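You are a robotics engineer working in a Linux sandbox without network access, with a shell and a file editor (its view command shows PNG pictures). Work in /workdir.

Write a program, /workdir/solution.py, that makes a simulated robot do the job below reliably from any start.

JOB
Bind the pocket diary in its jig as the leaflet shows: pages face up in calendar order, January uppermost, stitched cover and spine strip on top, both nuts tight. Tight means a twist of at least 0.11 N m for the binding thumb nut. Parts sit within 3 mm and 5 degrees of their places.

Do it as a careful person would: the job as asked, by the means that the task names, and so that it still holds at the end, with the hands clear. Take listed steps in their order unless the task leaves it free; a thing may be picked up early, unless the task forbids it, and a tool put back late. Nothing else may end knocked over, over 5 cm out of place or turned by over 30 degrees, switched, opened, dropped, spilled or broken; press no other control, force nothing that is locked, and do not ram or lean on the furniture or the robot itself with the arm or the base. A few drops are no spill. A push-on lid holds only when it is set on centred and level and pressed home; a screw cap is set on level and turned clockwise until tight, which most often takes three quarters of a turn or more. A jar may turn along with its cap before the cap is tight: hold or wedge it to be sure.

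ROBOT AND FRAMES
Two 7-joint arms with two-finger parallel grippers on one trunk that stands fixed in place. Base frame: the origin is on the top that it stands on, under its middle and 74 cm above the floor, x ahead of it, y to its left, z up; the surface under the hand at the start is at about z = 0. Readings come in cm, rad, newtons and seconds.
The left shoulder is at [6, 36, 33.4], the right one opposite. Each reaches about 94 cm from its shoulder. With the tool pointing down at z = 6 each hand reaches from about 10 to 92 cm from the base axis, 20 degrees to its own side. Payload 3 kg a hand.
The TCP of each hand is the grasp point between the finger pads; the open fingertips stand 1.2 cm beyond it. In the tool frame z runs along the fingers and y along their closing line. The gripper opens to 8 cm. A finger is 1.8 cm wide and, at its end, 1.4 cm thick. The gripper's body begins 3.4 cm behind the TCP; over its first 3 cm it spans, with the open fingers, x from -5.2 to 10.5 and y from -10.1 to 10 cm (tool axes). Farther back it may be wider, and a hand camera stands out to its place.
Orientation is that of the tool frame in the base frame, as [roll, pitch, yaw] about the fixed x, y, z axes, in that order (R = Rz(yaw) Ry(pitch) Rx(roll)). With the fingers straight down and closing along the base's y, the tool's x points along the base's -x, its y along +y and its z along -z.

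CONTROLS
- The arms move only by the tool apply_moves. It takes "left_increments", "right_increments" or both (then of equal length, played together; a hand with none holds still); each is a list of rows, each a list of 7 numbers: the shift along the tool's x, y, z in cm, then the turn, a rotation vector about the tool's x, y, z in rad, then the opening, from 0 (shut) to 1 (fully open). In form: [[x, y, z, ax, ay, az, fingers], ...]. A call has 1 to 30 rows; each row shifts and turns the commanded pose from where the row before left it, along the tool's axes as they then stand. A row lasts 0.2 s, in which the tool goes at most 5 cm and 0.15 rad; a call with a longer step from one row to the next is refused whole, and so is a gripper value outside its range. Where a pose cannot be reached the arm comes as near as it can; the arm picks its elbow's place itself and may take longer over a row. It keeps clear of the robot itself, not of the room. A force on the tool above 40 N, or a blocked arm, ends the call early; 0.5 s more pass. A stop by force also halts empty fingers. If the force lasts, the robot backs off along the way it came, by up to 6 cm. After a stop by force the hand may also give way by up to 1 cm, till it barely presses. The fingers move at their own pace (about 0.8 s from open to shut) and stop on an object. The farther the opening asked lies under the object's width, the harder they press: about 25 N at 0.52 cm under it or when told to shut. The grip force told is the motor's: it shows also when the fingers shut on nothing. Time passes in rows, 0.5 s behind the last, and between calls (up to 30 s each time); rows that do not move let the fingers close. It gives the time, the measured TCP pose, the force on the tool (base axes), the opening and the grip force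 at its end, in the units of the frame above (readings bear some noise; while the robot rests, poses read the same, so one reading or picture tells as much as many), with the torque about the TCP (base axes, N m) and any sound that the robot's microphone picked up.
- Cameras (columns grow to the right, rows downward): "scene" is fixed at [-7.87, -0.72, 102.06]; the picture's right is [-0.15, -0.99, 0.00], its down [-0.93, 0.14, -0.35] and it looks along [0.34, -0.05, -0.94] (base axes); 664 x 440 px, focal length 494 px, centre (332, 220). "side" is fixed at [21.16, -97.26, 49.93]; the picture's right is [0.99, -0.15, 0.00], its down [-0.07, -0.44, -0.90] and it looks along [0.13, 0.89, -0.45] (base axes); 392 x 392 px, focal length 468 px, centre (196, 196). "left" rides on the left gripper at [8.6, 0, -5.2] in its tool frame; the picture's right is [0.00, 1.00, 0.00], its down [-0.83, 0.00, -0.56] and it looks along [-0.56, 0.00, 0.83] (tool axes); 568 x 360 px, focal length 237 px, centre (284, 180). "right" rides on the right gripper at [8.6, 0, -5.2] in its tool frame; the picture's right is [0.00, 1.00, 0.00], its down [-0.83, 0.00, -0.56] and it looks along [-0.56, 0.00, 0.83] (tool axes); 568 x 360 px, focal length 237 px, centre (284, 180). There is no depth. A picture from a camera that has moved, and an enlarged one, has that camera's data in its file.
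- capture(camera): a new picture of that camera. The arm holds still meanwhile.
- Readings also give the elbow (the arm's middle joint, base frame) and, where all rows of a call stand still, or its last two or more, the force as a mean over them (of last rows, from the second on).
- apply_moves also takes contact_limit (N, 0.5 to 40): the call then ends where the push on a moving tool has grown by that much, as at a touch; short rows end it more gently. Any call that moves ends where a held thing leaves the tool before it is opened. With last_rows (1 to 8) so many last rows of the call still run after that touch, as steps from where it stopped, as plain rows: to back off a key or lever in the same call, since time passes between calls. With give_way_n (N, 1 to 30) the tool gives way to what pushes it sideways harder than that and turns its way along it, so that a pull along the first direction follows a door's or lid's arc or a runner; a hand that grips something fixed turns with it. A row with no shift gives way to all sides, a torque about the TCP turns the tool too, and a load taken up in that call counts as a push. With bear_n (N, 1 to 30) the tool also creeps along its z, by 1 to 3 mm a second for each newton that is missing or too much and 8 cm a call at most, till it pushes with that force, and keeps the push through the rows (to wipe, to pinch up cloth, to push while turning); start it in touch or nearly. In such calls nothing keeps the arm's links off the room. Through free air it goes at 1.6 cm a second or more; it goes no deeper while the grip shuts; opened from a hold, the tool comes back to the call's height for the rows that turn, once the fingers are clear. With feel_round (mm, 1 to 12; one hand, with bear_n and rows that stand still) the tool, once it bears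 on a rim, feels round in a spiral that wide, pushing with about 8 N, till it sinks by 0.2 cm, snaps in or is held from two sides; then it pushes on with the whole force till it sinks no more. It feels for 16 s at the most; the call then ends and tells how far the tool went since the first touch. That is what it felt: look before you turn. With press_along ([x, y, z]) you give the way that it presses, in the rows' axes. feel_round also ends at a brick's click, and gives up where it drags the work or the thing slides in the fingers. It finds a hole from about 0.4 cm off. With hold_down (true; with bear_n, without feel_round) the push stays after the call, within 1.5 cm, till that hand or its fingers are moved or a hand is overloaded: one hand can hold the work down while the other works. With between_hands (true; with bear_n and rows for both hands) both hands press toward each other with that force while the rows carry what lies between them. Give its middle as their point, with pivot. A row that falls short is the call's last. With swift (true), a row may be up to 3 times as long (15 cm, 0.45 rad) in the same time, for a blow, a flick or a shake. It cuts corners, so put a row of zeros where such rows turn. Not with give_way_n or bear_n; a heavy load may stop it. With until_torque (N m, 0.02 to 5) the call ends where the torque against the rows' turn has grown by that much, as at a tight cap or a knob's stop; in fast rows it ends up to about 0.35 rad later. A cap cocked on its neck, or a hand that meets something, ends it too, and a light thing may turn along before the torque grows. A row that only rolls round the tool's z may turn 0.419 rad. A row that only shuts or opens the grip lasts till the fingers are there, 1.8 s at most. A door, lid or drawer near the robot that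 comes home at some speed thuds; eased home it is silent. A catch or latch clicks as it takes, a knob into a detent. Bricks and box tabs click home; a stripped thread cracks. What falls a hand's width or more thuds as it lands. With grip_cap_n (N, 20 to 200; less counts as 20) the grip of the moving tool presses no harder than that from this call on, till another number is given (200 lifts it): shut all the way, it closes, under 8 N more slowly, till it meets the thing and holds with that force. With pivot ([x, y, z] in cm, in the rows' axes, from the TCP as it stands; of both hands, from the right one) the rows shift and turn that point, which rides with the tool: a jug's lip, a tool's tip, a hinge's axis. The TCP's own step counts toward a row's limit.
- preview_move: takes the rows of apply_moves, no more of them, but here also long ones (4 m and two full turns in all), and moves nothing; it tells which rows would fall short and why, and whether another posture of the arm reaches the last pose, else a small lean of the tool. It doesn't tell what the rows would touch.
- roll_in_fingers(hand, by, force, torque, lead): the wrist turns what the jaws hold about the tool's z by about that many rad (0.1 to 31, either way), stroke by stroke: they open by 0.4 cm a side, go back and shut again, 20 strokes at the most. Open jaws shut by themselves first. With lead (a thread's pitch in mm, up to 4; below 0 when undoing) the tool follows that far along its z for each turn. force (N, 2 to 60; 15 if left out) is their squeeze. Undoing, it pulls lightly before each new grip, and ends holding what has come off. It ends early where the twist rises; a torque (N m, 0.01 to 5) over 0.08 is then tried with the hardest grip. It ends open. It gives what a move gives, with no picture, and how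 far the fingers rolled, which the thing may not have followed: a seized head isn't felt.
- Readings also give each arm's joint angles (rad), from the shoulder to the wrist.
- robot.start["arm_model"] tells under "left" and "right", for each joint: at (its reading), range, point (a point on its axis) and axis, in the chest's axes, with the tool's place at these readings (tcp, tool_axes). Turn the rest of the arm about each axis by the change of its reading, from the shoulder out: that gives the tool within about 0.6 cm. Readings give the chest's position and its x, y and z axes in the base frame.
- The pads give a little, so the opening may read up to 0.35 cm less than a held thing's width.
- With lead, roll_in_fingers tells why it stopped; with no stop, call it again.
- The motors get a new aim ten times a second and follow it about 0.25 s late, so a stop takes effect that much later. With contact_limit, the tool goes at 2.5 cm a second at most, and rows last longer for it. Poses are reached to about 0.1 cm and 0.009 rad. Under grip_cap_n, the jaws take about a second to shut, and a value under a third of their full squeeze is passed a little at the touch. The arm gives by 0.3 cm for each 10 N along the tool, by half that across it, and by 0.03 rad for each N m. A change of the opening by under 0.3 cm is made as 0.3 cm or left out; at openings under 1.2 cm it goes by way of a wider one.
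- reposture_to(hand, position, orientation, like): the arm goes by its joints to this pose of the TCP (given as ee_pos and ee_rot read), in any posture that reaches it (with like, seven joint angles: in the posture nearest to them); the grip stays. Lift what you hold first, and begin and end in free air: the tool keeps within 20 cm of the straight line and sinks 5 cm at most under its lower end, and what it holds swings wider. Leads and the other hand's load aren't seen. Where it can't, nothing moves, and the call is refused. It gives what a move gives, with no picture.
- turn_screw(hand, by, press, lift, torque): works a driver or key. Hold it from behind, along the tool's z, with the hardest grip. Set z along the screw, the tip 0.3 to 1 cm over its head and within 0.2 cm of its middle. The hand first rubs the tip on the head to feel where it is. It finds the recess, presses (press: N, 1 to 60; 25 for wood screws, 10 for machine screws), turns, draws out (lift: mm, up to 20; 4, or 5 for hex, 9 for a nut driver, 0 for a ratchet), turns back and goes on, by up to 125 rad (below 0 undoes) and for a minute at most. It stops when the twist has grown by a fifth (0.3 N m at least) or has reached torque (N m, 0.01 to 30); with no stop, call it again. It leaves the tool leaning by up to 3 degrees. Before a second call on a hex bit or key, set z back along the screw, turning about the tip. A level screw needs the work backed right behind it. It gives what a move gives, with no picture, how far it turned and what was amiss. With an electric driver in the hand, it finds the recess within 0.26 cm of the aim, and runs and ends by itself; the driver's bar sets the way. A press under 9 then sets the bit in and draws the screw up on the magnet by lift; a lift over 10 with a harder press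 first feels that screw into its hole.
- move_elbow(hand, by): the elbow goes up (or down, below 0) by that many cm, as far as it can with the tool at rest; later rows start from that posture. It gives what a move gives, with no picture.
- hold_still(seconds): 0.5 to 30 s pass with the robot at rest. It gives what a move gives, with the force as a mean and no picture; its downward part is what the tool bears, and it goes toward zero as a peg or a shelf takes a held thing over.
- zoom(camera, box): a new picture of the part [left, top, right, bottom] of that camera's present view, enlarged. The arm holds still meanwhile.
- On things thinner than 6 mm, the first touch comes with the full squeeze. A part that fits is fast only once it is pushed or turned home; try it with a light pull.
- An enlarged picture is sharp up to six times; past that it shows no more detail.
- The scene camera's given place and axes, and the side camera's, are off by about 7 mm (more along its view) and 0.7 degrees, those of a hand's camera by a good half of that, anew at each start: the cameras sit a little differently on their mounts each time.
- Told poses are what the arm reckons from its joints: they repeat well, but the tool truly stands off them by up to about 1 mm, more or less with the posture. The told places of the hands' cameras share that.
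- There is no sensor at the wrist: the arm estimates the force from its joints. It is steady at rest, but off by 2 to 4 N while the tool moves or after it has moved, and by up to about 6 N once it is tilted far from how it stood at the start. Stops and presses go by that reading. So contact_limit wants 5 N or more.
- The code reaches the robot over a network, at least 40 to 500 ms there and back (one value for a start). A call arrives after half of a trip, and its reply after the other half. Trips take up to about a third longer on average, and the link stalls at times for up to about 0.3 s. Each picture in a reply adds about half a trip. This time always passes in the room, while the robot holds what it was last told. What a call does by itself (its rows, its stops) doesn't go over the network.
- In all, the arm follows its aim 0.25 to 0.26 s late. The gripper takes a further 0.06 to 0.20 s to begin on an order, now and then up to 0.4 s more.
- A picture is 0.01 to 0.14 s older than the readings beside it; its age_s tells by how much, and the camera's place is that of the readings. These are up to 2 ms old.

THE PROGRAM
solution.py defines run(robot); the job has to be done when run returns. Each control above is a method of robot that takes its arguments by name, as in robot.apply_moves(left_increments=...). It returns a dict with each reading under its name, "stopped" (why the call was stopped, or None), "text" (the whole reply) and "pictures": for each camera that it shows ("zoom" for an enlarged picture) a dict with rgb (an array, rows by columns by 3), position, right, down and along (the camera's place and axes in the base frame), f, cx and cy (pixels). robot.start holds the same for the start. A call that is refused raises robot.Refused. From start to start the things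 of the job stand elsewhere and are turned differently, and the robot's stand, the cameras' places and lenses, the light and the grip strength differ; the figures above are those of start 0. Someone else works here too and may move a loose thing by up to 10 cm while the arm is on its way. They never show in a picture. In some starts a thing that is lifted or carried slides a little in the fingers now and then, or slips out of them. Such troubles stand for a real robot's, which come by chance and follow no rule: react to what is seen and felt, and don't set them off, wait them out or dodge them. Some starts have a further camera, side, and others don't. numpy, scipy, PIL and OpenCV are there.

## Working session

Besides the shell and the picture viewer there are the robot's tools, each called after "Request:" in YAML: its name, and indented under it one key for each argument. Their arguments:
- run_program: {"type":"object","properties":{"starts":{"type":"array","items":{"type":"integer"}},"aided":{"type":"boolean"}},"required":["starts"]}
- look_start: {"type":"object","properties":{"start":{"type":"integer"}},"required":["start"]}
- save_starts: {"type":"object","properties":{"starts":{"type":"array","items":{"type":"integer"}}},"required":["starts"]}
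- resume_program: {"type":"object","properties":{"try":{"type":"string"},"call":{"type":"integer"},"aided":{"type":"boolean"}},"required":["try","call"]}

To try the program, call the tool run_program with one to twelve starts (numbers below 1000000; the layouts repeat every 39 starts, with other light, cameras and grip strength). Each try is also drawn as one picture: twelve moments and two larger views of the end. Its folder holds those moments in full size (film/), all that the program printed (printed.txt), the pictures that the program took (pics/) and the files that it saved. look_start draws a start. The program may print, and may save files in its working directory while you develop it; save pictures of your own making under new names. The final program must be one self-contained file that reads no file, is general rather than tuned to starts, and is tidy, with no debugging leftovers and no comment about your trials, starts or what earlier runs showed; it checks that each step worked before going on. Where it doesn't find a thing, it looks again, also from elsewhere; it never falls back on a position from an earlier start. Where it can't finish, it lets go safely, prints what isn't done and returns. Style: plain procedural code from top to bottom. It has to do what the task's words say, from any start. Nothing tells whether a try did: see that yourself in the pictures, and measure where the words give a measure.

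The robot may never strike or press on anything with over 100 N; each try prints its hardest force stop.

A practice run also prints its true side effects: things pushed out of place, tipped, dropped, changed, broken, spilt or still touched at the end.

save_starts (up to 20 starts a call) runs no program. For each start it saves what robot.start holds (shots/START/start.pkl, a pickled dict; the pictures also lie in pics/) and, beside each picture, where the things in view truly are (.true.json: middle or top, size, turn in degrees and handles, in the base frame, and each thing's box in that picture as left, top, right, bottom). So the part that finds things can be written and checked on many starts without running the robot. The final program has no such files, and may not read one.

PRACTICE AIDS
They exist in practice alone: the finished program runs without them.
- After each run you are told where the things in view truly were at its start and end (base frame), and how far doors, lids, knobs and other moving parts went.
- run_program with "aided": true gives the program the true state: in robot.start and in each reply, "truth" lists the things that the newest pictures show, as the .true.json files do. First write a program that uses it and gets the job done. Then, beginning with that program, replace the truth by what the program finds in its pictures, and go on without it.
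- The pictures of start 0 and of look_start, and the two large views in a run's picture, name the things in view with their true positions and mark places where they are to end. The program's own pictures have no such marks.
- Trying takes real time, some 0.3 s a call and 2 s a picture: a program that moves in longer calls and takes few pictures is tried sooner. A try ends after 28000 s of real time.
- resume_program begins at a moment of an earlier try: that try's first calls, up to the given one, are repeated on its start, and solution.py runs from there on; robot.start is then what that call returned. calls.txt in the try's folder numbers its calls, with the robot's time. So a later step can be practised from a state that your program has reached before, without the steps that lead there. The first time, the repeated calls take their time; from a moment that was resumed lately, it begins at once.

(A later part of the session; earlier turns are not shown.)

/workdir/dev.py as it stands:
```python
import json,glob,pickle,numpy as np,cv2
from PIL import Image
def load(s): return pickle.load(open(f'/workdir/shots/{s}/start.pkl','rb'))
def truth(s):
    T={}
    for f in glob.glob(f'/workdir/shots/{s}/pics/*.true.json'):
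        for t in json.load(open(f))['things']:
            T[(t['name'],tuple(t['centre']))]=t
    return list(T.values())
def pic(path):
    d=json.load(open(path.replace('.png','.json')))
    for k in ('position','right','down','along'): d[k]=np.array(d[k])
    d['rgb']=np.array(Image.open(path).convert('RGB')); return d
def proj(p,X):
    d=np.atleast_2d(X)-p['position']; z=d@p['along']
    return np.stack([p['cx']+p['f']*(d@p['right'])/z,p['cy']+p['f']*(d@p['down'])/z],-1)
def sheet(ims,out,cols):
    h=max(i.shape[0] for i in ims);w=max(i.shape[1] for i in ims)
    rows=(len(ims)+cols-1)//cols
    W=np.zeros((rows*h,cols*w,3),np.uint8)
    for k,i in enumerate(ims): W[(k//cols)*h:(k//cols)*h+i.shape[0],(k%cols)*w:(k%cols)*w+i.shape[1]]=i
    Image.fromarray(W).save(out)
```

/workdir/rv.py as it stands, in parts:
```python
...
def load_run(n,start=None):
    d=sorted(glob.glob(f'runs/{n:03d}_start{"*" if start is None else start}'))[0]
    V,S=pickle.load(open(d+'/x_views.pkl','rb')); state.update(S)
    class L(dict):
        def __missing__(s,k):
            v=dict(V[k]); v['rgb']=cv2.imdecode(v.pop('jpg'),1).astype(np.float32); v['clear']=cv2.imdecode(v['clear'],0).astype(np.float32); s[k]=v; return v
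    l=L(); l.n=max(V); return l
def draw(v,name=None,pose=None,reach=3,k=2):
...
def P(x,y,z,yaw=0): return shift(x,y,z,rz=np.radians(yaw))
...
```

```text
truly, at the start (base frame, cm): back cover middle [36.0, -8.1, 4.1], turned -80.0 degrees; purple page block middle [23.2, -45.2, 2.2], turned -97.0 degrees; orange page block middle [20.9, -1.5, 2.2], turned -80.0 degrees; blue page block middle [38.0, -37.9, 2.2], turned -97.0 degrees; yellow page block middle [22.4, -10.4, 2.2], turned -80.0 degrees; green page block middle [36.9, -46.8, 2.2], turned -97.0 degrees; pink page block middle [34.5, 0.8, 2.2], turned -80.0 degrees; stitched front cover middle [24.3, -36.3, 2.2], turned -97.0 degrees; spine strip middle [40.2, -56.8, 1.8], turned -82.0 degrees; binding thumb nut middle [14.0, -52.7, 0.6], turned 131.0 degrees; binding thumb nut middle [49.6, -36.4, 0.6], turned 116.0 degrees; strip rest middle [35.2, -57.5, 0.8], turned -82.0 degrees; gathering board middle [28.4, -4.9, 1.0], turned -80.0 degrees; leaflet middle [63.5, -30.6, 13.3], turned -89.0 degrees; gathering board middle [30.6, -41.6, 1.0], turned -97.0 degrees
truly, at the end (base frame, cm): back cover middle [31.6, -25.0, 4.7], turned -90.0 degrees; purple page block middle [31.6, -24.9, 3.1], turned -90.0 degrees; orange page block middle [31.6, -24.9, 3.5], turned -90.0 degrees; blue page block middle [31.6, -24.9, 3.9], turned -90.0 degrees; yellow page block middle [31.6, -24.9, 4.3], turned -90.0 degrees; green page block middle [31.6, -24.9, 4.7], turned -90.0 degrees; pink page block middle [31.6, -24.9, 5.1], turned -90.0 degrees; stitched front cover middle [31.7, -25.0, 5.4], turned -90.0 degrees; spine strip middle [31.6, -23.1, 5.8], turned -90.0 degrees; binding thumb nut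 middle [45.1, -23.1, 0.9], turned -178.0 degrees; binding thumb nut middle [34.9, -23.1, 6.6], turned 67.0 degrees
.01 7.40 y125.1 l0.5] q [ 0.36  0.96  0.87  1.72 -0.91  0.91 -2.47]
930s c555     fingers 0 -> 1.68 [34.93 -23.06 7.45 y17.0 l0.3] q [ 0.99  0.69  0.14  1.78 -0.15  0.69  1.5 ]
934s c557     fingers 3 -> 2.99 [35.04 -23.02 7.49 y125.0 l0.2] q [ 0.36  0.96  0.87  1.72 -0.9   0.93 -2.48]
940s c560     fingers 0 -> 1.68 [35.07 -23.00 7.41 y16.5 l0.1] q [ 0.98  0.69  0.14  1.77 -0.14  0.69  1.48]
944s c562     fingers 3 -> 3.01 [35.02 -22.97 7.45 y125.4 l0.4] q [ 0.36  0.96  0.88  1.72 -0.91  0.92 -2.47]
949s c565     fingers 0 -> 1.68 [35.10 -22.96 7.35 y16.6 l0.4] q [ 0.98  0.69  0.15  1.77 -0.15  0.7   1.49]
949s c566       ! apply_moves stopped in row 2 (left hand): the torque grew by t  [35.1, -23.02, 7.35] F [0.8, 1.6, -1.1] w 1.7 q 
950s c566     probe True
950s c567       ! apply_moves stopped in row 3 (left hand): the torque grew by t  [35.11, -23.04, 7.35] F [1.0, 2.6, -2.2] w 1.7 q 
951s c567     probe True
951s c568       ! apply_moves stopped in row 3 (left hand): the torque grew by t  [35.11, -23.07, 7.33] F [0.1, 1.6, -1.1] w 1.7 q 
953s c568     probe True
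957s c570     fingers 3 -> 3.01 [35.11 -23.10 7.37 y125.5 l0.4] q [ 0.37  0.96  0.87  1.71 -0.9   0.93 -2.48]
958s c571   = screw_down True
958s c572    refine (v165) nut ([35.06 -23.04 6.05 y-0.4 l0.0],0.47) d [-0.03 -0.02  0.05] T[34.9, -23.1] z6.0 y157 l0
958s c572  = fasten (left,[35.09 -23.02 0.00 y-0.4 l0.0])
958s c572  fasten 1
958s c572   fetch nut
958s c572     spot v157 nut None 
958s c572    survey
972s c576    = survey v166
972s c576     spot v166 nut [45.25 -23.00 0.00 y0.0 l0.0] T[45.1, -23.1] z-0.4 y-88 l90
972s c576    pick nut [45.25 -23.00 0.00 y0.0 l0.0]
982s c578      grip left [330.   0.] (0, True) previews 35
987s c580      spot v167 nut [33.25 -27.00 0.00 y0.0 l0.0] T[34.9, -23.1] z6.0 y157 l0
987s c580      refine (v167) nut ([32.98 -26.98 0.00 y-0.1 l0.0],0.62) d [-0.27  0.02  0.  ] T[34.9, -23.1] z6.0 y157 l0
987s c580      refine (v167) nut ([32.97 -26.99 0.00 y-0.1 l0.0],0.68) d [-0.   -0.01  0.  ] T[34.9, -23.1] z6.0 y157 l0
987s c580      refine (v167) nut ([32.96 -27.03 0.00 y-0.1 l0.0],0.69) d [-0.02 -0.04  0.  ] T[34.9, -23.1] z6.0 y157 l0
987s c580      share 0.62
Not finished: no hand reaches the nut.
real 1701 {'n': 167, 't0': 1798132335, 'depth': 0, 'calls': 582, 'apply_moves': 348, 't_apply_moves': 1126, 'reposture_to': 32, 't_reposture_to': 160, 'capture': 153, 't_capture': 237, 'preview_move': 35, 't_preview_move': 48, 'zoom': 14, 't_zoom': 18} cpu 105

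start 33: the program ran to its end; ended at 32 s after 8 calls; force stops 0; side effects: none; picture: runs/028_start33/film.png
truly, at the start (base frame, cm): back cover middle [27.3, -11.8, 4.1], turned -104.0 degrees; purple page block middle [25.4, -47.9, 2.2], turned -93.0 degrees; orange page block middle [16.1, 0.3, 2.2], turned -104.0 degrees; blue page block middle [39.6, -39.6, 2.2], turned -93.0 degrees; yellow page block middle [13.9, -8.4, 2.2], turned -104.0 degrees; green page block middle [39.2, -48.5, 2.2], turned -93.0 degrees; pink page block middle [29.5, -3.0, 2.2], turned -104.0 degrees; stitched front cover middle [25.8, -39.0, 2.2], turned -93.0 degrees; spine strip middle [36.6, -58.0, 1.8], turned -90.0 degrees; binding thumb nut middle [11.9, -54.1, 0.6], turned 64.0 degrees; binding thumb nut middle [35.6, -68.0, 0.6], turned -38.0 degrees; leaflet middle [58.2, -27.3, 13.3], turned -94.0 degrees; strip rest middle [31.6, -58.0, 0.8], turned -90.0 degrees; gathering board middle [21.7, -5.8, 1.0], turned -104.0 degrees; gathering board middle [32.5, -43.8, 1.0], turned -93.0 degrees
truly, at the end (base frame, cm): back cover middle [27.3, -11.8, 4.1], turned -104.0 degrees; purple page block middle [25.4, -47.9, 2.2], turned -93.0 degrees; orange page block middle [16.1, 0.3, 2.2], turned -104.0 degrees; blue page block middle [39.6, -39.6, 2.2], turned -93.0 degrees; yellow page block middle [13.9, -8.4, 2.2], turned -104.0 degrees; green page block middle [39.2, -48.5, 2.2], turned -93.0 degrees; pink page block middle [29.5, -3.0, 2.2], turned -104.0 degrees; stitched front cover middle [25.8, -39.0, 2.2], turned -93.0 degrees; spine strip middle [36.6, -58.0, 1.8], turned -90.0 degrees; binding thumb nut middle [11.9, -54.1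, 0.6], turned 64.0 degrees; binding thumb nut middle [35.6, -68.0, 0.6], turned -38.0 degrees
23s c4  survey
23s c5  = survey v1
23s c5   spot v1 jig [31.50 -26.75 0.00 y0.0 l0.0] 
Not finished: it found no way there; nothing moved.
real 40 {'n': 1, 't0': 1798132392, 'depth': 0, 'calls': 8, 'apply_moves': 3, 't_apply_moves': 13, 'reposture_to': 3, 't_reposture_to': 21, 'capture': 1, 't_capture': 3} cpu 2

start 30: the program ran to its end; ended at 445 s after 267 calls; force stops 0; side effects: none; picture: runs/028_start30/film.png
truly, at the start (base frame, cm): back cover middle [30.6, 10.9, 4.1], turned -74.0 degrees; purple page block middle [23.6, -28.0, 2.2], turned -88.0 degrees; orange page block middle [14.8, 15.7, 2.2], turned -74.0 degrees; blue page block middle [37.1, -18.5, 2.2], turned -88.0 degrees; yellow page block middle [17.3, 7.1, 2.2], turned -74.0 degrees; green page block middle [37.4, -27.5, 2.2], turned -88.0 degrees; pink page block middle [28.1, 19.6, 2.2], turned -74.0 degrees; stitched front cover middle [23.3, -19.0, 2.2], turned -88.0 degrees; spine strip middle [39.7, -40.2, 1.8], turned -87.0 degrees; binding thumb nut middle [8.4, -1.6, 0.6], turned 51.0 degrees; binding thumb nut middle [50.7, -24.2, 0.6], turned -59.0 degrees; leaflet middle [63.8, -7.5, 13.3], turned -89.0 degrees; strip rest middle [34.8, -40.4, 0.8], turned -87.0 degrees; cotton reel middle [67.6, -55.0, 2.8], turned -90.0 degrees; gathering board middle [30.3, -23.3, 1.0], turned -88.0 degrees; cotton reel middle [62.6, -62.0, 2.8], turned -90.0 degrees
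truly, at the end (base frame, cm): back cover middle [31.6, -5.0, 4.7], turned -90.0 degrees; purple page block middle [31.5, -5.0, 3.1], turned -90.0 degrees; orange page block middle [31.6, -5.1, 3.5], turned -90.0 degrees; blue page block middle [31.5, -5.0, 3.9], turned -90.0 degrees; yellow page block middle [31.6, -5.1, 4.3], turned -90.0 degrees; green page block middle [31.5, -5.1, 4.7], turned -90.0 degrees; pink page block middle [31.5, -5.1, 5.1], turned -90.0 degrees; stitched front cover middle [31.6, -5.1, 5.4], turned -90.0 degrees; spine strip middle [31.5, -3.2, 5.8], turned -90.0 degrees; binding thumb nut middle [8.4, -1.6, 0.6], turned 51.0 degrees; binding thumb nut middle [50.7, -24.2, 0.6], turned -59.0 degrees
3 l0.2],0.89) d [-0.14 -0.05 -0.05] T[31.4, -3.1] z9.5 y0 l0
420s c247     refine (v88) jig ([31.47 -5.06 0.01 y-0.4 l0.0],0.90) d [-0.08 -0.02  0.01] 
422s c249     refine (v89) spine  ([31.50 -3.22 8.02 y-0.3 l0.2],0.83) d [-0.03  0.01  0.01] T[31.5, -3.1] z8.1 y0 l0
422s c249     refine (v89) jig ([31.47 -5.07 0.02 y-0.4 l0.0],0.90) d [-0.08 -0.03  0.02] 
424s c251     refine (v90) spine  ([31.53 -3.20 7.44 y-0.8 l0.3],0.84) d [ 0.01  0.03 -0.03] T[31.6, -3.1] z7.5 y0 l0
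424s c251     refine (v90) jig ([31.44 -5.07 -0.00 y-0.4 l0.0],0.73) d [-0.11 -0.03 -0.  ] 
426s c253     refine (v91) spine  ([31.45 -3.23 7.23 y-0.3 l0.3],0.89) d [-0.02  0.03 -0.01] T[31.5, -3.2] z7.3 y0 l0
426s c253     refine (v91) jig ([31.45 -5.05 0.00 y-0.4 l0.0],0.74) d [-0.09 -0.01  0.  ] 
427s c255     refine (v92) spine  ([31.48 -3.25 7.27 y-0.7 l0.7],0.77) d [ 0.02 -0.02  0.01] T[31.5, -3.2] z7.3 y0 l1
427s c255     refine (v92) jig ([31.48 -5.07 -0.02 y-0.4 l0.0],0.73) d [-0.06 -0.03 -0.02] 
429s c257     refine (v93) spine  ([31.51 -3.11 7.13 y-0.2 l0.3],0.86) d [-0.01 -0.02  0.  ] T[31.5, -3.0] z7.2 y0 l0
429s c257     refine (v93) jig ([31.46 -5.07 -0.01 y-0.4 l0.0],0.71) d [-0.08 -0.03 -0.01] 
430s c259     refine (v94) spine  ([31.52 -3.21 7.22 y-0.7 l0.3],0.88) d [ 0.04  0.06 -0.  ] T[31.5, -3.2] z7.3 y0 l0
430s c259     refine (v94) jig ([31.47 -5.05 0.00 y-0.4 l0.0],0.72) d [-0.07 -0.01  0.  ] 
433s c261     refine (v95) spine  ([31.49 -3.24 6.06 y-0.6 l0.3],0.84) d [-0.03 -0.06  0.01] T[31.5, -3.2] z6.1 y0 l0
435s c262     fingers 2.7 -> 2.71 [31.60 -3.26 6.94 y-0.2 l0.6] q [ 0.66  0.22  0.22  2.66 -0.13  0.27  1.  ]
436s c263   = thread None
436s c264    refine (v96) jig ([31.46 -5.05 -0.01 y-0.4 l0.0],0.85) d [-0.09 -0.01 -0.01] 
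436s c264    refine (v96) spine  ([31.48 -3.23 5.44 y-0.7 l0.1],0.93) d [-0.01 -0.04 -0.15] T[31.5, -3.2] z5.6 y0 l0
436s c264    refine (v96) posts ([31.49 -5.11 -0.01 y-0.5 l0.0],0.76) d [ 0.01 -0.02  0.  ] 
436s c264   = is_seated True
436s c264  = stack None
436s c264  survey
444s c267  = survey v97
444s c267  fasten 0
444s c267   fetch nut
444s c267     spot v97 nut [8.25 -1.25 0.00 y0.0 l0.0] T[8.4, -1.6] z0.0 y141 l0
444s c267    pick nut [8.25 -1.25 0.00 y0.0 l0.0]
Not finished: no hand reaches the nut.
real 707 {'n': 97, 't0': 1798132334, 'depth': 0, 'calls': 267, 'apply_moves': 138, 't_apply_moves': 379, 'reposture_to': 12, 't_reposture_to': 63, 'capture': 97, 't_capture': 167, 'preview_move': 20, 't_preview_move': 31} cpu 56

start 37: the program ran to its end; ended at 803 s after 486 calls; force stops 0; side effects: none; picture: runs/028_start37/film.png
truly, at the start (base frame, cm): back cover middle [42.9, 23.0, 4.1], turned -77.0 degrees; purple page block middle [24.2, -17.7, 2.2], turned -94.0 degrees; orange page block middle [27.4, 28.6, 2.2], turned -77.0 degrees; blue page block middle [38.6, -9.7, 2.2], turned -94.0 degrees; yellow page block middle [29.4, 19.9, 2.2], turned -77.0 degrees; green page block middle [38.0, -18.7, 2.2], turned -94.0 degrees; pink page block middle [40.8, 31.8, 2.2], turned -77.0 degrees; stitched front cover middle [24.8, -8.8, 2.2], turned -94.0 degrees; spine strip middle [36.6, -28.0, 1.8], turned -90.0 degrees; binding thumb nut middle [10.5, 0.0, 0.6], turned 131.0 degrees; binding thumb nut middle [39.3, -37.2, 0.6], turned 123.0 degrees; leaflet middle [62.6, 6.6, 13.3], turned -85.0 degrees; gathering board middle [35.1, 25.8, 1.0], turned -77.0 degrees; cotton reel middle [67.6, -45.0, 2.8], turned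 -90.0 degrees; gathering board middle [31.4, -13.8, 1.0], turned -94.0 degrees; strip rest middle [31.6, -28.0, 0.8], turned -90.0 degrees
truly, at the end (base frame, cm): back cover middle [31.6, 5.0, 4.7], turned -90.0 degrees; purple page block middle [31.6, 5.1, 3.1], turned -91.0 degrees; orange page block middle [31.6, 5.1, 3.5], turned -91.0 degrees; blue page block middle [31.6, 5.1, 3.9], turned -91.0 degrees; yellow page block middle [31.6, 5.1, 4.3], turned -91.0 degrees; green page block middle [31.6, 5.1, 4.7], turned -91.0 degrees; pink page block middle [31.6, 5.1, 5.1], turned -91.0 degrees; stitched front cover middle [31.6, 5.1, 5.4], turned -91.0 degrees; spine strip middle [31.7, 7.0, 5.8], turned -91.0 degrees; binding thumb nut middle [34.9, 6.9, 6.6], turned 74.0 degrees; binding thumb nut middle [28.3, 6.9, 6.6], turned 44.0 degrees
.3 l0.3] q [ 1.6   0.36 -0.45  2.43  0.4   0.42  1.12]
752s c459   = screw_down True
752s c460    refine (v120) nut ([28.27 6.97 6.00 y0.1 l0.0],0.51) d [-0.01 -0.02  0.  ] T[28.3, 6.9] z6.0 y136 l0
752s c460  = fasten (right,[28.28 7.00 -0.00 y0.1 l0.0])
752s c460  check_tight right [28.28 7.00 -0.00 y0.1 l0.0]
764s c465    fingers 0 -> 1.69 [28.33 6.97 7.38 y-126.6 l0.2] q [ 0.96  0.33  0.12  2.44 -0.1   0.38 -2.91]
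764s c465   screw_down [28.28 7.00 -0.00 y0.1 l0.0] 0
764s c466       ! apply_moves stopped in row 2 (right hand): the torque grew by   [28.33, 6.97, 7.38] F [0.2, -0.8, 0.1] w 1.69 q 
766s c466     probe True
766s c467       ! apply_moves stopped in row 2 (right hand): the torque grew by   [28.33, 6.97, 7.38] F [0.2, 0.2, -0.5] w 1.69 q 
767s c467     probe True
767s c468       ! apply_moves stopped in row 2 (right hand): the torque grew by   [28.32, 6.97, 7.37] F [0.9, -0.6, 0.4] w 1.71 q 
768s c468     probe True
772s c470     fingers 3 -> 3.0 [28.32 6.95 7.35 y-18.6 l0.3] q [ 1.83  0.43 -0.66  2.41  0.62  0.47  0.98]
773s c471   = screw_down True
773s c472    refine (v121) nut ([28.27 6.97 6.02 y0.1 l0.0],0.46) d [-0.01 -0.02  0.02] T[28.3, 6.9] z6.0 y134 l0
773s c472  = check_tight None
773s c472  check_tight right [34.94 6.98 -0.00 y0.1 l0.0]
785s c477    fingers 0 -> 1.71 [34.93 6.99 7.46 y-132.8 l0.2] q [ 0.99  0.38 -0.01  2.33  0.02  0.43 -3.  ]
785s c477   screw_down [34.94 6.98 -0.00 y0.1 l0.0] 0
785s c478       ! apply_moves stopped in row 2 (right hand): the torque grew by   [34.9, 6.94, 7.47] F [-0.3, 1.6, -0.3] w 1.71 q 
786s c478     probe True
786s c479       ! apply_moves stopped in row 3 (right hand): the torque grew by   [34.91, 6.95, 7.46] F [-0.4, 0.3, -0.1] w 1.71 q 
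788s c479     probe True
788s c480       ! apply_moves stopped in row 6 (right hand): the torque grew by   [34.95, 6.95, 7.46] F [-1.2, 0.3, -0.1] w 1.69 q 
790s c480     probe True
794s c482     fingers 3 -> 2.98 [34.95 6.94 7.43 y-25.0 l0.1] q [ 1.83  0.57 -0.79  2.28  0.77  0.59  0.88]
795s c483   = screw_down True
795s c484    refine (v122) nut ([34.93 6.96 5.93 y0.1 l0.0],0.59) d [-0.01 -0.02 -0.07] T[34.9, 6.9] z6.0 y164 l0
795s c484  = check_tight None
The diary is bound and both nuts are tight.
real 1562 {'n': 122, 't0': 1798132450, 'depth': 0, 'calls': 486, 'apply_moves': 327, 't_apply_moves': 1205, 'reposture_to': 14, 't_reposture_to': 73, 'capture': 111, 't_capture': 167, 'preview_move': 23, 't_preview_move': 29, 'zoom': 11, 't_zoom': 14} cpu 66

start 7: the program ran to its end; ended at 1050 s after 541 calls; force stops 0; side effects: none; picture: runs/028_start7/film.png
truly, at the start (base frame, cm): back cover middle [41.9, 24.4, 4.1], turned -74.0 degrees; purple page block middle [26.5, -16.5, 2.2], turned -94.0 degrees; orange page block middle [26.1, 29.3, 2.2], turned -74.0 degrees; blue page block middle [40.9, -8.4, 2.2], turned -94.0 degrees; yellow page block middle [28.6, 20.7, 2.2], turned -74.0 degrees; green page block middle [40.3, -17.4, 2.2], turned -94.0 degrees; pink page block middle [39.4, 33.1, 2.2], turned -74.0 degrees; stitched front cover middle [27.2, -7.5, 2.2], turned -94.0 degrees; spine strip middle [37.9, -29.7, 1.8], turned -55.0 degrees; binding thumb nut middle [27.6, -36.2, 1.2], turned 49.0 degrees; binding thumb nut middle [17.7, -8.9, 0.6], turned 144.0 degrees; leaflet middle [62.3, -1.8, 13.3], turned -97.0 degrees; gathering board middle [33.7, -12.5, 1.0], turned -94.0 degrees; gathering board middle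 [34.0, 26.9, 1.0], turned -74.0 degrees; strip rest middle [33.8, -32.5, 0.8], turned -55.0 degrees; cotton reel middle [67.6, -45.0, 2.8], turned -90.0 degrees
truly, at the end (base frame, cm): back cover middle [31.6, 4.9, 4.7], turned -90.0 degrees; purple page block middle [31.6, 5.0, 3.1], turned -89.0 degrees; orange page block middle [31.5, 5.0, 3.5], turned -89.0 degrees; blue page block middle [31.6, 5.0, 3.9], turned -89.0 degrees; yellow page block middle [31.6, 5.0, 4.3], turned -89.0 degrees; green page block middle [31.5, 5.0, 4.7], turned -89.0 degrees; pink page block middle [31.6, 5.0, 5.1], turned -89.0 degrees; stitched front cover middle [31.6, 5.0, 5.4], turned -89.0 degrees; spine strip middle [31.6, 6.9, 5.8], turned -89.0 degrees; binding thumb nut middle [32.1, 3.8, 6.2], turned 153.0 degrees; binding thumb nut middle [38.5, 18.3, 0.9], turned -87.0 degrees
8  2.69  0.06  0.28  1.36]
947s c496     fingers 3 -> 3.0 [34.63 7.02 7.50 y142.7 l0.4] q [ 0.04  0.24  0.65  2.67 -0.49  0.32 -2.64]
953s c499     fingers 0 -> 0.3 [34.67 6.81 7.45 y35.1 l0.1] q [ 0.87  0.18 -0.07  2.69  0.05  0.27  1.37]
958s c501     fingers 3 -> 3.0 [34.69 6.99 7.46 y142.7 l0.4] q [ 0.02  0.25  0.66  2.66 -0.51  0.33 -2.63]
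964s c504     fingers 0 -> 0.3 [34.65 6.83 7.40 y35.1 l0.1] q [ 0.85  0.19 -0.05  2.69  0.04  0.27  1.38]
969s c506     fingers 3 -> 3.0 [34.64 7.00 7.42 y143.3 l0.5] q [ 0.02  0.25  0.67  2.66 -0.51  0.33 -2.62]
974s c509     fingers 0 -> 0.3 [34.69 6.81 7.43 y35.2 l0.1] q [ 0.85  0.19 -0.05  2.69  0.03  0.27  1.39]
979s c511     fingers 3 -> 3.0 [34.66 7.03 7.42 y143.0 l0.2] q [ 0.02  0.25  0.67  2.67 -0.53  0.32 -2.62]
985s c514     fingers 0 -> 0.3 [34.66 6.79 7.46 y35.1 l0.2] q [ 0.85  0.18 -0.04  2.69  0.04  0.27  1.38]
990s c516     fingers 3 -> 3.0 [34.63 7.04 7.46 y143.3 l0.3] q [ 0.    0.25  0.68  2.67 -0.52  0.33 -2.61]
996s c519     fingers 0 -> 0.3 [34.70 6.81 7.43 y35.5 l0.4] q [ 0.85  0.19 -0.05  2.68  0.01  0.27  1.41]
1001s c521     fingers 3 -> 3.0 [34.64 6.99 7.42 y143.1 l0.6] q [ 0.01  0.25  0.67  2.66 -0.54  0.33 -2.6 ]
1007s c524     fingers 0 -> 0.3 [34.65 6.86 7.50 y35.4 l0.1] q [ 0.84  0.18 -0.04  2.69  0.02  0.27  1.4 ]
1012s c526     fingers 3 -> 3.0 [34.66 7.01 7.52 y142.4 l0.5] q [-0.    0.25  0.69  2.66 -0.53  0.33 -2.62]
1018s c529     fingers 0 -> 0.3 [34.66 6.79 7.44 y35.1 l0.2] q [ 0.82  0.18 -0.02  2.68  0.03  0.27  1.39]
1023s c531     fingers 3 -> 3.0 [34.63 7.03 7.45 y143.2 l0.4] q [-0.01  0.26  0.69  2.66 -0.54  0.33 -2.6 ]
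1029s c534     fingers 0 -> 0.3 [34.62 6.82 7.43 y35.1 l0.3] q [ 0.82  0.18 -0.02  2.69  0.03  0.27  1.38]
1034s c536     fingers 3 -> 3.0 [34.64 7.05 7.42 y142.9 l0.3] q [-0.03  0.26  0.7   2.67 -0.56  0.32 -2.59]
1035s c537   = screw_down False
1035s c538    refine (v131) nut ([34.69 6.81 6.45 y-0.0 l0.0],0.07) d [-0.    0.    0.45] T[32.1, 3.8] z5.6 y243 l180
1035s c538   survey
1049s c541   = survey v132
1049s c541   fetch nut
1049s c541     spot v132 nut [34.25 3.75 0.00 y0.0 l0.0] T[32.1, 3.8] z5.6 y243 l180
1049s c541    pick nut [34.25 3.75 0.00 y0.0 l0.0]
Not finished: no hand reaches the nut.
real 1815 {'n': 132, 't0': 1798132391, 'depth': 0, 'calls': 541, 'apply_moves': 361, 't_apply_moves': 1343, 'reposture_to': 20, 't_reposture_to': 104, 'capture': 118, 't_capture': 194, 'preview_move': 28, 't_preview_move': 51, 'zoom': 14, 't_zoom': 22} cpu 93

start 19: the program ran to its end; ended at 1689 s after 844 calls; force stops 1, the hardest at 40 N; side effects: none; picture: runs/028_start19/film.png
truly, at the start (base frame, cm): back cover middle [36.2, 21.0, 4.1], turned -95.0 degrees; purple page block middle [25.9, -15.8, 2.2], turned -94.0 degrees; orange page block middle [23.2, 31.1, 2.2], turned -95.0 degrees; blue page block middle [40.3, -7.8, 2.2], turned -94.0 degrees; yellow page block middle [22.5, 22.2, 2.2], turned -95.0 degrees; green page block middle [39.7, -16.8, 2.2], turned -94.0 degrees; pink page block middle [37.0, 30.0, 2.2], turned -95.0 degrees; stitched front cover middle [26.6, -6.9, 2.2], turned -94.0 degrees; spine strip middle [36.6, -30.3, 1.8], turned -99.0 degrees; binding thumb nut middle [26.6, -24.9, 0.9], turned 169.0 degrees; binding thumb nut middle [47.8, -24.1, 0.6], turned -100.0 degrees; leaflet middle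 [65.4, 8.5, 13.3], turned -90.0 degrees; gathering board middle [29.7, 26.0, 1.0], turned -95.0 degrees; gathering board middle [33.1, -11.8, 1.0], turned -94.0 degrees
truly, at the end (base frame, cm): back cover middle [31.6, 5.0, 4.7], turned -90.0 degrees; purple page block middle [31.6, 5.0, 3.1], turned -90.0 degrees; orange page block middle [31.7, 5.0, 3.5], turned -90.0 degrees; blue page block middle [31.6, 5.0, 3.9], turned -91.0 degrees; yellow page block middle [31.6, 5.0, 4.3], turned -91.0 degrees; green page block middle [31.6, 5.0, 4.7], turned -91.0 degrees; pink page block middle [31.6, 5.0, 5.1], turned -91.0 degrees; stitched front cover middle [31.6, 4.9, 5.4], turned -91.0 degrees; spine strip middle [31.6, 6.8, 5.8], turned -90.0 degrees; binding thumb nut middle [34.9, 6.9, 6.6], turned -111.0 degrees; binding thumb nut middle [30.8, 3.4, 6.2], turned -93.0 degrees
1.44]
1583s c799     fingers 3 -> 3.04 [28.28 6.87 7.42 y135.9 l0.2] q [ 0.04  0.17  0.76  2.8  -0.5   0.25 -2.63]
1589s c802     fingers 0 -> 0.31 [28.25 6.77 7.45 y27.8 l0.2] q [ 0.81  0.11  0.1   2.81 -0.06  0.22  1.45]
1594s c804     fingers 3 -> 3.04 [28.26 6.90 7.44 y136.0 l0.3] q [ 0.04  0.17  0.76  2.8  -0.49  0.26 -2.64]
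1600s c807     fingers 0 -> 0.28 [28.21 6.79 7.42 y27.5 l0.1] q [ 0.8   0.11  0.11  2.81 -0.06  0.22  1.45]
1605s c809     fingers 3 -> 3.04 [28.24 6.88 7.45 y136.1 l0.3] q [ 0.04  0.17  0.76  2.8  -0.5   0.25 -2.63]
1611s c812     fingers 0 -> 0.31 [28.20 6.73 7.43 y27.9 l0.4] q [ 0.8   0.11  0.11  2.81 -0.03  0.22  1.42]
1617s c814     fingers 3 -> 3.04 [28.31 6.86 7.42 y135.7 l0.3] q [ 0.03  0.17  0.77  2.8  -0.48  0.25 -2.66]
1623s c817     fingers 0 -> 0.31 [28.24 6.78 7.43 y28.2 l0.1] q [ 0.81  0.11  0.09  2.82 -0.04  0.21  1.44]
1628s c819     fingers 3 -> 3.04 [28.30 6.86 7.45 y135.7 l0.2] q [ 0.05  0.17  0.75  2.8  -0.47  0.25 -2.67]
1634s c822     fingers 0 -> 0.34 [28.25 6.77 7.39 y28.0 l0.2] q [ 0.82  0.11  0.09  2.81 -0.04  0.22  1.44]
1639s c824     fingers 3 -> 3.04 [28.30 6.86 7.42 y135.5 l0.4] q [ 0.05  0.17  0.75  2.79 -0.48  0.26 -2.65]
1646s c827     fingers 0 -> 0.28 [28.25 6.79 7.43 y27.8 l0.1] q [ 0.81  0.11  0.09  2.82 -0.04  0.21  1.43]
1650s c829     fingers 3 -> 3.04 [28.29 6.89 7.44 y135.7 l0.2] q [ 0.04  0.17  0.76  2.8  -0.47  0.25 -2.66]
1657s c832     fingers 0 -> 0.31 [28.28 6.80 7.48 y27.8 l0.1] q [ 0.81  0.11  0.1   2.82 -0.04  0.22  1.44]
1662s c834     fingers 3 -> 3.04 [28.32 6.87 7.46 y135.5 l0.2] q [ 0.07  0.16  0.74  2.8  -0.47  0.25 -2.66]
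1668s c837     fingers 0 -> 0.31 [28.28 6.83 7.40 y28.1 l0.4] q [ 0.81  0.11  0.1   2.82 -0.04  0.2   1.44]
1673s c839     fingers 3 -> 3.04 [28.29 6.87 7.47 y135.8 l0.3] q [ 0.06  0.16  0.74  2.8  -0.48  0.24 -2.65]
1674s c840   = screw_down False
1674s c841    refine (v166) nut ([28.27 6.74 6.52 y0.1 l0.0],0.10) d [-0.    0.    0.52] T[30.8, 3.4] z5.6 y-3 l0
1674s c841   survey
1688s c844   = survey v167
1688s c844   fetch nut
1688s c844     spot v167 nut [32.00 3.00 0.00 y0.0 l0.0] T[30.8, 3.4] z5.6 y-3 l0
1688s c844    pick nut [32.00 3.00 0.00 y0.0 l0.0]
Not finished: no hand reaches the nut.
real 2947 {'n': 167, 't0': 1798132390, 'depth': 0, 'calls': 844, 'apply_moves': 623, 't_apply_moves': 2394, 'reposture_to': 20, 't_reposture_to': 101, 'capture': 136, 't_capture': 215, 'preview_move': 34, 't_preview_move': 65, 'zoom': 31, 't_zoom': 45} cpu 119

start 34: the program ran to its end; ended at 25 s after 8 calls; force stops 0; side effects: none; picture: runs/028_start34/film.png
truly, at the start (base frame, cm): back cover middle [37.4, 23.1, 4.1], turned -67.0 degrees; purple page block middle [22.3, -16.7, 2.2], turned -92.0 degrees; orange page block middle [21.1, 26.0, 2.2], turned -67.0 degrees; blue page block middle [36.3, -8.1, 2.2], turned -92.0 degrees; yellow page block middle [24.7, 17.7, 2.2], turned -67.0 degrees; green page block middle [36.1, -17.1, 2.2], turned -92.0 degrees; pink page block middle [33.8, 31.4, 2.2], turned -67.0 degrees; stitched front cover middle [22.5, -7.8, 2.2], turned -92.0 degrees; spine strip middle [41.1, -28.7, 1.8], turned -65.0 degrees; binding thumb nut middle [26.5, -31.5, 0.9], turned -143.0 degrees; binding thumb nut middle [38.4, -34.2, 0.8], turned -101.0 degrees; leaflet middle [58.0, 2.6, 13.3], turned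 -89.0 degrees; gathering board middle [29.3, 24.5, 1.0], turned -67.0 degrees
truly, at the end (base frame, cm): back cover middle [37.4, 23.1, 4.1], turned -67.0 degrees; purple page block middle [22.3, -16.7, 2.2], turned -92.0 degrees; orange page block middle [21.1, 26.0, 2.2], turned -67.0 degrees; blue page block middle [36.3, -8.1, 2.2], turned -92.0 degrees; yellow page block middle [24.7, 17.7, 2.2], turned -67.0 degrees; green page block middle [36.1, -17.1, 2.2], turned -92.0 degrees; pink page block middle [33.8, 31.4, 2.2], turned -67.0 degrees; stitched front cover middle [22.5, -7.8, 2.2], turned -92.0 degrees; spine strip middle [41.1, -28.7, 1.8], turned -65.0 degrees; binding thumb nut middle [26.5, -31.5, 0.9], turned -143.0 degrees; binding thumb nut middle [38.4, -34.2, 0.8], turned -101.0 degrees
15s c4  survey
15s c5  = survey v1
15s c5   spot v1 jig [32.50 4.50 0.00 y0.0 l0.0] 
Not finished: it found no way there; nothing moved.
real 32 {'n': 1, 't0': 1798132449, 'depth': 0, 'calls': 8, 'apply_moves': 3, 't_apply_moves': 12, 'reposture_to': 3, 't_reposture_to': 13, 'capture': 1, 't_capture': 3} cpu 2

start 13: the program ran to its end; ended at 27 s after 8 calls; force stops 0; side effects: none; picture: runs/028_start13/film.png
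truly, at the start (base frame, cm): back cover middle [26.2, 9.1, 4.1], turned -92.0 degrees; purple page block middle [29.2, -28.5, 2.2], turned -90.0 degrees; orange page block middle [12.8, 18.6, 2.2], turned -92.0 degrees; blue page block middle [43.0, -19.5, 2.2], turned -90.0 degrees; yellow page block middle [12.4, 9.6, 2.2], turned -92.0 degrees; green page block middle [43.0, -28.5, 2.2], turned -90.0 degrees; pink page block middle [26.6, 18.1, 2.2], turned -92.0 degrees; stitched front cover middle [29.2, -19.6, 2.2], turned -90.0 degrees; spine strip middle [45.5, -39.7, 1.8], turned -69.0 degrees; binding thumb nut middle [4.7, -19.7, 0.6], turned 108.0 degrees; binding thumb nut middle [18.7, -1.9, 0.6], turned 83.0 degrees; leaflet middle [64.3, -8.3, 13.3], turned -91.0 degrees; gathering board middle [19.5, 13.8, 1.0], turned -92.0 degrees
truly, at the end (base frame, cm): back cover middle [26.2, 9.1, 4.1], turned -92.0 degrees; purple page block middle [29.2, -28.5, 2.2], turned -90.0 degrees; orange page block middle [12.8, 18.6, 2.2], turned -92.0 degrees; blue page block middle [43.0, -19.5, 2.2], turned -90.0 degrees; yellow page block middle [12.4, 9.6, 2.2], turned -92.0 degrees; green page block middle [43.0, -28.5, 2.2], turned -90.0 degrees; pink page block middle [26.6, 18.1, 2.2], turned -92.0 degrees; stitched front cover middle [29.2, -19.6, 2.2], turned -90.0 degrees; spine strip middle [45.5, -39.7, 1.8], turned -69.0 degrees; binding thumb nut middle [4.7, -19.7, 0.6], turned 108.0 degrees; binding thumb nut middle [18.7, -1.9, 0.6], turned 83.0 degrees
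15s c4  survey
15s c5  = survey v1
15s c5   spot v1 jig [32.00 -4.25 0.00 y0.0 l0.0] 
Not finished: it found no way there; nothing moved.
real 34 {'n': 1, 't0': 1798132386, 'depth': 0, 'calls': 8, 'apply_moves': 3, 't_apply_moves': 12, 'reposture_to': 3, 't_reposture_to': 15, 'capture': 1, 't_capture': 3} cpu 2

start 29: the program ran to its end; ended at 980 s after 631 calls; force stops 0; side effects: none; picture: runs/028_start29/film.png
truly, at the start (base frame, cm): back cover middle [39.1, -4.0, 4.1], turned -61.0 degrees; purple page block middle [24.0, -49.2, 2.2], turned -87.0 degrees; orange page block middle [22.6, -2.8, 2.2], turned -61.0 degrees; blue page block middle [37.4, -39.6, 2.2], turned -87.0 degrees; yellow page block middle [27.0, -10.7, 2.2], turned -61.0 degrees; green page block middle [37.8, -48.6, 2.2], turned -87.0 degrees; pink page block middle [34.7, 3.9, 2.2], turned -61.0 degrees; stitched front cover middle [23.6, -40.3, 2.2], turned -87.0 degrees; spine strip middle [40.7, -61.9, 1.8], turned -101.0 degrees; binding thumb nut middle [25.6, -61.0, 1.2], turned -124.0 degrees; binding thumb nut middle [10.2, -55.7, 0.6], turned -54.0 degrees; leaflet middle [61.1, -30.1, 13.3], turned -84.0 degrees; gathering board middle [30.9, -3.4, 1.0], turned -61.0 degrees
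truly, at the end (base frame, cm): back cover middle [31.6, -25.0, 4.7], turned -91.0 degrees; purple page block middle [31.6, -24.9, 3.1], turned -91.0 degrees; orange page block middle [31.6, -24.9, 3.5], turned -91.0 degrees; blue page block middle [31.6, -25.0, 3.9], turned -90.0 degrees; yellow page block middle [31.6, -24.9, 4.3], turned -90.0 degrees; green page block middle [31.6, -24.9, 4.7], turned -90.0 degrees; pink page block middle [31.6, -24.9, 5.1], turned -90.0 degrees; stitched front cover middle [31.6, -25.0, 5.4], turned -90.0 degrees; spine strip middle [31.6, -23.1, 5.8], turned -90.0 degrees; binding thumb nut middle [34.9, -23.1, 6.6], turned -157.0 degrees; binding thumb nut middle [28.3, -23.1, 6.6], turned 13.0 degrees
 0.99 -2.38]
889s c597   = screw_down True
889s c598    refine (v164) nut ([28.24 -23.17 5.88 y-0.0 l0.0],0.48) d [ 0.01  0.01 -0.12] T[28.3, -23.1] z6.0 y106 l0
889s c598  = fasten (left,[28.23 -23.17 0.00 y-0.0 l0.0])
889s c598  check_tight left [28.23 -23.17 0.00 y-0.0 l0.0]
918s c606    fingers 0 -> 1.73 [28.27 -23.20 7.45 y12.0 l0.1] q [ 0.87  0.66  0.35  1.88 -0.35  0.67  1.64]
918s c606   screw_down [28.23 -23.17 0.00 y-0.0 l0.0] 0
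918s c607       ! apply_moves stopped in row 6 (left hand): the torque grew by t  [28.22, -23.19, 7.45] F [-0.2, -1.6, 0.5] w 1.69 q 
920s c607     probe True
920s c608       ! apply_moves stopped in row 3 (left hand): the torque grew by t  [28.22, -23.16, 7.42] F [-1.8, -2.8, 1.0] w 1.69 q 
921s c608     probe True
921s c609       ! apply_moves stopped in row 3 (left hand): the torque grew by t  [28.25, -23.12, 7.42] F [-0.9, -1.2, 0.6] w 1.69 q 
922s c609     probe True
926s c611     fingers 3 -> 2.99 [28.25 -23.11 7.42 y119.7 l0.1] q [ 0.33  1.    1.    1.82 -1.05  0.96 -2.39]
927s c612   = screw_down True
927s c613    refine (v165) nut ([28.25 -23.16 5.99 y-0.0 l0.0],0.51) d [ 0.02  0.01 -0.01] T[28.3, -23.1] z6.0 y104 l0
927s c613  = check_tight None
927s c613  check_tight left [34.95 -23.15 0.00 y-0.0 l0.0]
956s c621    fingers 0 -> 1.69 [34.97 -23.13 7.41 y16.9 l0.3] q [ 0.83  0.71  0.3   1.77 -0.3   0.7   1.59]
956s c621   screw_down [34.95 -23.15 0.00 y-0.0 l0.0] 0
956s c622       ! apply_moves stopped in row 3 (left hand): the torque grew by t  [34.95, -23.16, 7.41] F [0.4, -2.7, 0.7] w 1.69 q 
958s c622     probe True
958s c623       ! apply_moves stopped in row 3 (left hand): the torque grew by t  [34.99, -23.14, 7.41] F [0.8, -1.5, -1.5] w 1.69 q 
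958s c623     probe True
958s c624       ! apply_moves stopped in row 2 (left hand): the torque grew by t  [35.0, -23.14, 7.41] F [1.4, -3.2, -1.4] w 1.69 q 
960s c624     probe True
963s c626     fingers 3 -> 2.99 [34.99 -23.16 7.44 y125.0 l0.3] q [ 0.3   1.04  0.97  1.7  -1.01  0.99 -2.44]
964s c627   = screw_down True
964s c628    refine (v166) nut ([34.95 -23.15 5.96 y-0.0 l0.0],0.59) d [ 0.    0.   -0.04] T[34.9, -23.1] z6.0 y-67 l0
964s c628  = check_tight None
The diary is bound and both nuts are tight.
real 1724 {'n': 166, 't0': 1798132449, 'depth': 0, 'calls': 631, 'apply_moves': 396, 't_apply_moves': 1209, 'reposture_to': 34, 't_reposture_to': 158, 'capture': 156, 't_capture': 198, 'preview_move': 35, 't_preview_move': 42, 'zoom': 10, 't_zoom': 13} cpu 95
```

```bash
cd /workdir; for s in 14 28; do echo == $s; sed -n '/fasten 0/,/screw_down \[/p' runs/028_start$s/printed.txt | grep -v "share\|survey" | grep -E "pick|grip|fingers|!|start_nut|set_down|close_on|spot" | sed 's/ q \[.*//; s/apply_moves//' | cut -c1-170 | head -42; done
```

```text
== 14
516s c292     spot v100 nut [11.25 -24.25 0.00 y0.0 l0.0] T[11.2, -24.1] z0.0 y170 l0
516s c292    pick nut [11.25 -24.25 0.00 y0.0 l0.0]
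523s c302      grip left [255. -28.] (0, False) previews 35
534s c304      spot v101 nut [8.50 -19.75 0.00 y0.0 l0.0] T[8.7, -19.7] z0.0 y129 l0
534s c306      grip left [285.   0.] (0, True) previews 37
541s c308      spot v102 nut [8.50 -19.75 0.00 y0.0 l0.0] T[8.7, -19.7] z0.0 y129 l0
550s c312      fingers 0 -> 1.69 [8.54 -19.71 1.48 y-74.6 l0.1]
550s c312     = close_on True
553s c315    = pick [8.47 -19.61 -0.00 y0.1 l0.0]
553s c315   start_nut [29.84 1.84 0.00 y-0.1 l0.0]
569s c329       !  stopped in row 8 (left hand): touch; the commanded  [29.78, 2.07, 8.22] F [1.2, -0.4, -0.6] w 1.66 q 
571s c329   = start_nut [29.70 1.77 -0.00 y-0.1 l0.0]
== 28
558s c359     spot v130 nut [48.25 -31.75 0.00 y0.0 l0.0] T[48.0, -31.8] z0.0 y206 l0
558s c359    pick nut [48.25 -31.75 0.00 y0.0 l0.0]
567s c361      grip left [0. 0.] (0, True) previews 25
573s c363      spot v131 nut [48.25 -31.75 0.00 y0.0 l0.0] T[48.0, -31.8] z0.0 y206 l0
581s c367      fingers 0 -> 1.7 [48.07 -31.85 1.31 y0.5 l0.2]
581s c367     = close_on True
583s c370    = pick [48.05 -31.93 -0.00 y0.4 l0.0]
583s c370   start_nut [34.92 -23.15 0.00 y-0.4 l0.0]
593s c384       !  stopped in row 10 (left hand): touch; the commande  [34.93, -23.06, 7.77] F [1.7, 1.5, 0.7] w 1.7 q 
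596s c384   = start_nut [34.85 -23.23 -0.00 y-0.4 l0.0]
```

```bash
cd /workdir && cat > lg.sh <<'E'
#!/bin/sh
# lg.sh RUN START FROM_REGEX N [GREP]
f=runs/$1_start$2/log.txt; [ -f $f ] || f=runs/$1_start$2/printed.txt
sed -n "/$3/,\$p" $f | grep -E "${5:-.}" | sed 's/ q \[.*//; s/apply_moves//; s/  */ /g; s/ l0\.0\]/]/g' | cut -c1-150 | head -$4
E
chmod +x lg.sh; ./lg.sh 028 14 "553s.*start_nut" 40 "nut|post|fingers|!"; echo; ./lg.sh 028 28 "583s.*start_nut" 22 "nut|post|fingers|!"
```

```text
553s c315 start_nut [29.84 1.84 0.00 y-0.1]
558s c317 refine (v105) nut ([29.87 1.87 8.17 y101.1 l0.3],0.40) d [-0.01 -0.09 0. ] T[29.8, 1.9] z8.2 y230 l0
558s c317 refine (v105) post ([29.86 1.83 0.00 y-0.1],0.71) d [ 0.02 -0.01 0. ] 
560s c319 refine (v106) nut ([29.77 1.71 7.96 y101.0 l0.3],0.38) d [-0.08 -0.01 -0. ] T[29.8, 1.8] z8.0 y230 l0
560s c319 refine (v106) post ([29.84 1.87 0.00 y-0.1],0.60) d [-0.02 0.04 0. ] 
562s c321 refine (v107) nut ([29.85 1.91 7.87 y101.0 l0.3],0.43) d [-0.02 -0.05 -0. ] T[29.9, 2.0] z7.8 y230 l0
562s c321 refine (v107) post ([29.84 1.84 0.00 y-0.1],0.69) d [ 0. -0.03 0. ] 
564s c323 refine (v108) nut ([29.95 1.87 7.55 y101.0 l0.3],0.46) d [-0.04 -0.11 0. ] T[29.9, 1.9] z7.6 y230 l0
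564s c323 refine (v108) post ([29.75 1.78 -0.00 y-0.1],0.79) d [-0.1 -0.07 -0. ] 
565s c325 refine (v109) nut ([29.59 1.72 7.65 y101.0 l0.3],0.49) d [-0.03 0.08 -0. ] T[29.7, 1.8] z7.6 y230 l0
565s c325 refine (v109) post ([29.71 1.79 -0.00 y-0.1],0.67) d [-0.03 0.01 -0. ] 
567s c327 refine (v110) nut ([29.73 1.66 7.56 y101.0 l0.3],0.40) d [-0.17 0.08 -0. ] T[29.8, 1.8] z7.5 y230 l0
567s c327 refine (v110) post ([29.70 1.77 -0.00 y-0.1],0.75) d [-0.01 -0.02 -0. ] 
569s c329 ! stopped in row 8 (left hand): touch; the commanded [29.78, 2.07, 8.22] F [1.2, -0.4, -0.6] w 1.66 q 
571s c329 = start_nut [29.70 1.77 -0.00 y-0.1]
576s c331 fingers 3 -> 2.96 [29.78 2.07 8.30 y133.9 l0.1]
582s c334 fingers 0 -> 1.69 [29.73 1.83 7.47 y25.2 l0.1]
586s c336 fingers 3 -> 2.99 [29.69 1.79 7.49 y133.5 l0.1]
592s c339 fingers 0 -> 1.69 [29.69 1.78 7.38 y25.5 l0.3]
596s c341 fingers 3 -> 2.96 [29.71 1.76 7.48 y133.8 l0.4]
602s c344 fingers 0 -> 1.66 [29.61 1.77 7.43 y25.1 l0.4]
607s c346 fingers 3 -> 2.96 [29.86 1.69 7.53 y133.3]
613s c349 fingers 0 -> 1.69 [29.67 1.80 7.40 y25.2 l0.1]
618s c351 fingers 3 -> 2.99 [29.68 1.75 7.47 y133.8 l0.1]
624s c354 fingers 0 -> 1.66 [29.77 1.81 7.40 y25.6 l0.4]
628s c356 fingers 3 -> 2.96 [29.67 1.80 7.42 y133.8 l0.3]
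634s c359 fingers 0 -> 1.69 [29.71 1.83 7.46 y25.2 l0.2]
638s c361 fingers 3 -> 2.99 [29.70 1.73 7.43 y133.7 l0.2]
644s c364 fingers 0 -> 1.69 [29.71 1.80 7.33 y25.3 l0.1]
648s c366 fingers 3 -> 2.99 [29.68 1.77 7.43 y133.8 l0.1]
654s c369 fingers 0 -> 1.66 [29.66 1.78 7.42 y25.4 l0.4]
662s c372 fingers 3 -> 2.96 [29.70 1.76 7.45 y133.7 l0.3]
668s c375 fingers 0 -> 1.69 [29.69 1.78 7.42 y25.4 l0.4]
675s c378 fingers 3 -> 2.96 [29.70 1.76 7.48 y133.4 l0.3]
680s c381 fingers 0 -> 1.69 [29.66 1.77 7.38 y25.6 l0.2]
680s c382 ! stopped in row 3 (left hand): the torque grew by t [29.66, 1.82, 7.38] F [0.7, 0.4, -0.5] w 1.66 q 
682s c383 ! stopped in row 3 (left hand): the torque grew by t [29.65, 1.85, 7.38] F [0.0, -0.7, 1.5] w 1.66 q 
684s c384 ! stopped in row 3 (left hand): the torque grew by t [29.64, 1.84, 7.38] F [-0.8, -2.4, 0.7] w 1.66 q 
690s c386 fingers 3 -> 2.96 [29.67 1.97 7.42 y133.6 l0.2]
691s c388 refine (v111) nut ([29.71 1.77 6.01 y-0.1],0.29) d [0.01 0. 0.01] T[29.9, 1.9] z6.0 y262 l0

583s c370 start_nut [34.92 -23.15 0.00 y-0.4]
585s c372 refine (v134) nut ([35.03 -23.26 8.36 y16.8 l0.4],0.44) d [0.09 0. 0. ] T[34.8, -23.2] z8.3 y222 l0
585s c372 refine (v134) post ([34.89 -23.21 -0.00 y-0.4],0.67) d [-0.03 -0.05 -0. ] 
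586s c374 refine (v135) nut ([34.97 -23.12 7.94 y16.8 l0.4],0.54) d [ 0.13 -0.02 0. ] T[34.7, -23.1] z8.0 y222 l0
586s c374 refine (v135) post ([34.87 -23.22 -0.00 y-0.4],0.61) d [-0.02 -0.01 -0. ] 
588s c376 refine (v136) nut ([34.55 -23.36 7.81 y16.8 l0.5],0.59) d [-0.15 0.03 -0. ] T[34.6, -23.3] z7.8 y222 l0
588s c376 refine (v136) post ([34.84 -23.23 -0.00 y-0.4],0.81) d [-0.02 -0.01 -0. ] 
589s c378 refine (v137) nut ([35.03 -23.22 7.60 y16.8 l0.5],0.42) d [ 0. -0.13 -0. ] T[34.9, -23.1] z7.6 y222 l0
589s c378 refine (v137) post ([34.87 -23.20 0.00 y-0.4],0.87) d [0.03 0.02 0. ] 
590s c380 refine (v138) nut ([34.73 -23.15 7.59 y16.8 l0.4],0.54) d [-0.13 0.01 -0. ] T[34.8, -23.1] z7.6 y222 l0
590s c380 refine (v138) post ([34.83 -23.21 -0.00 y-0.4],0.87) d [-0.04 -0.01 -0. ] 
592s c382 refine (v139) nut ([34.90 -23.33 7.70 y16.8 l0.4],0.33) d [-0.08 -0.1 -0. ] T[34.8, -23.1] z7.7 y222 l0
592s c382 refine (v139) post ([34.85 -23.23 -0.00 y-0.4],0.87) d [ 0.02 -0.02 0. ] 
593s c384 ! stopped in row 10 (left hand): touch; the commande [34.93, -23.06, 7.77] F [1.7, 1.5, 0.7] w 1.7 q 
596s c384 = start_nut [34.85 -23.23 -0.00 y-0.4]
600s c386 fingers 3 -> 2.99 [34.85 -22.97 7.73 y125.4 l0.3]
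605s c389 fingers 0 -> 1.68 [34.84 -23.15 7.41 y17.0 l0.1]
610s c391 fingers 3 -> 2.99 [34.86 -23.19 7.40 y124.9 l0.1]
615s c394 fingers 0 -> 1.7 [34.83 -23.15 7.48 y17.0 l0.4]
619s c396 fingers 3 -> 3.01 [34.82 -23.16 7.44 y124.7 l0.2]
625s c399 fingers 0 -> 1.68 [34.79 -23.25 7.41 y16.5 l0.1]
629s c401 fingers 3 -> 2.99 [34.80 -23.31 7.41 y125.0]
```

```bash
cd /workdir && cat > t12.py <<'E'
from rv import *
V=load_run(28,28); ims=[]
for n,p in ((135,P(34.97,-23.12,7.94)),(136,P(34.55,-23.36,7.81))):
    v=V[n]; v['clear'][3:-3,3:-3]=1
    ims.append(draw(v,'nut',p,5,k=2)[100:620,250:900])
V=load_run(28,14); ims.append(draw(V[111],'nut',P(29.71,1.77,6.01),3,k=2)[100:620,250:900])
sheet(ims,'view/a.png',3)
E
python3 t12.py
```

```text
(no output)
```

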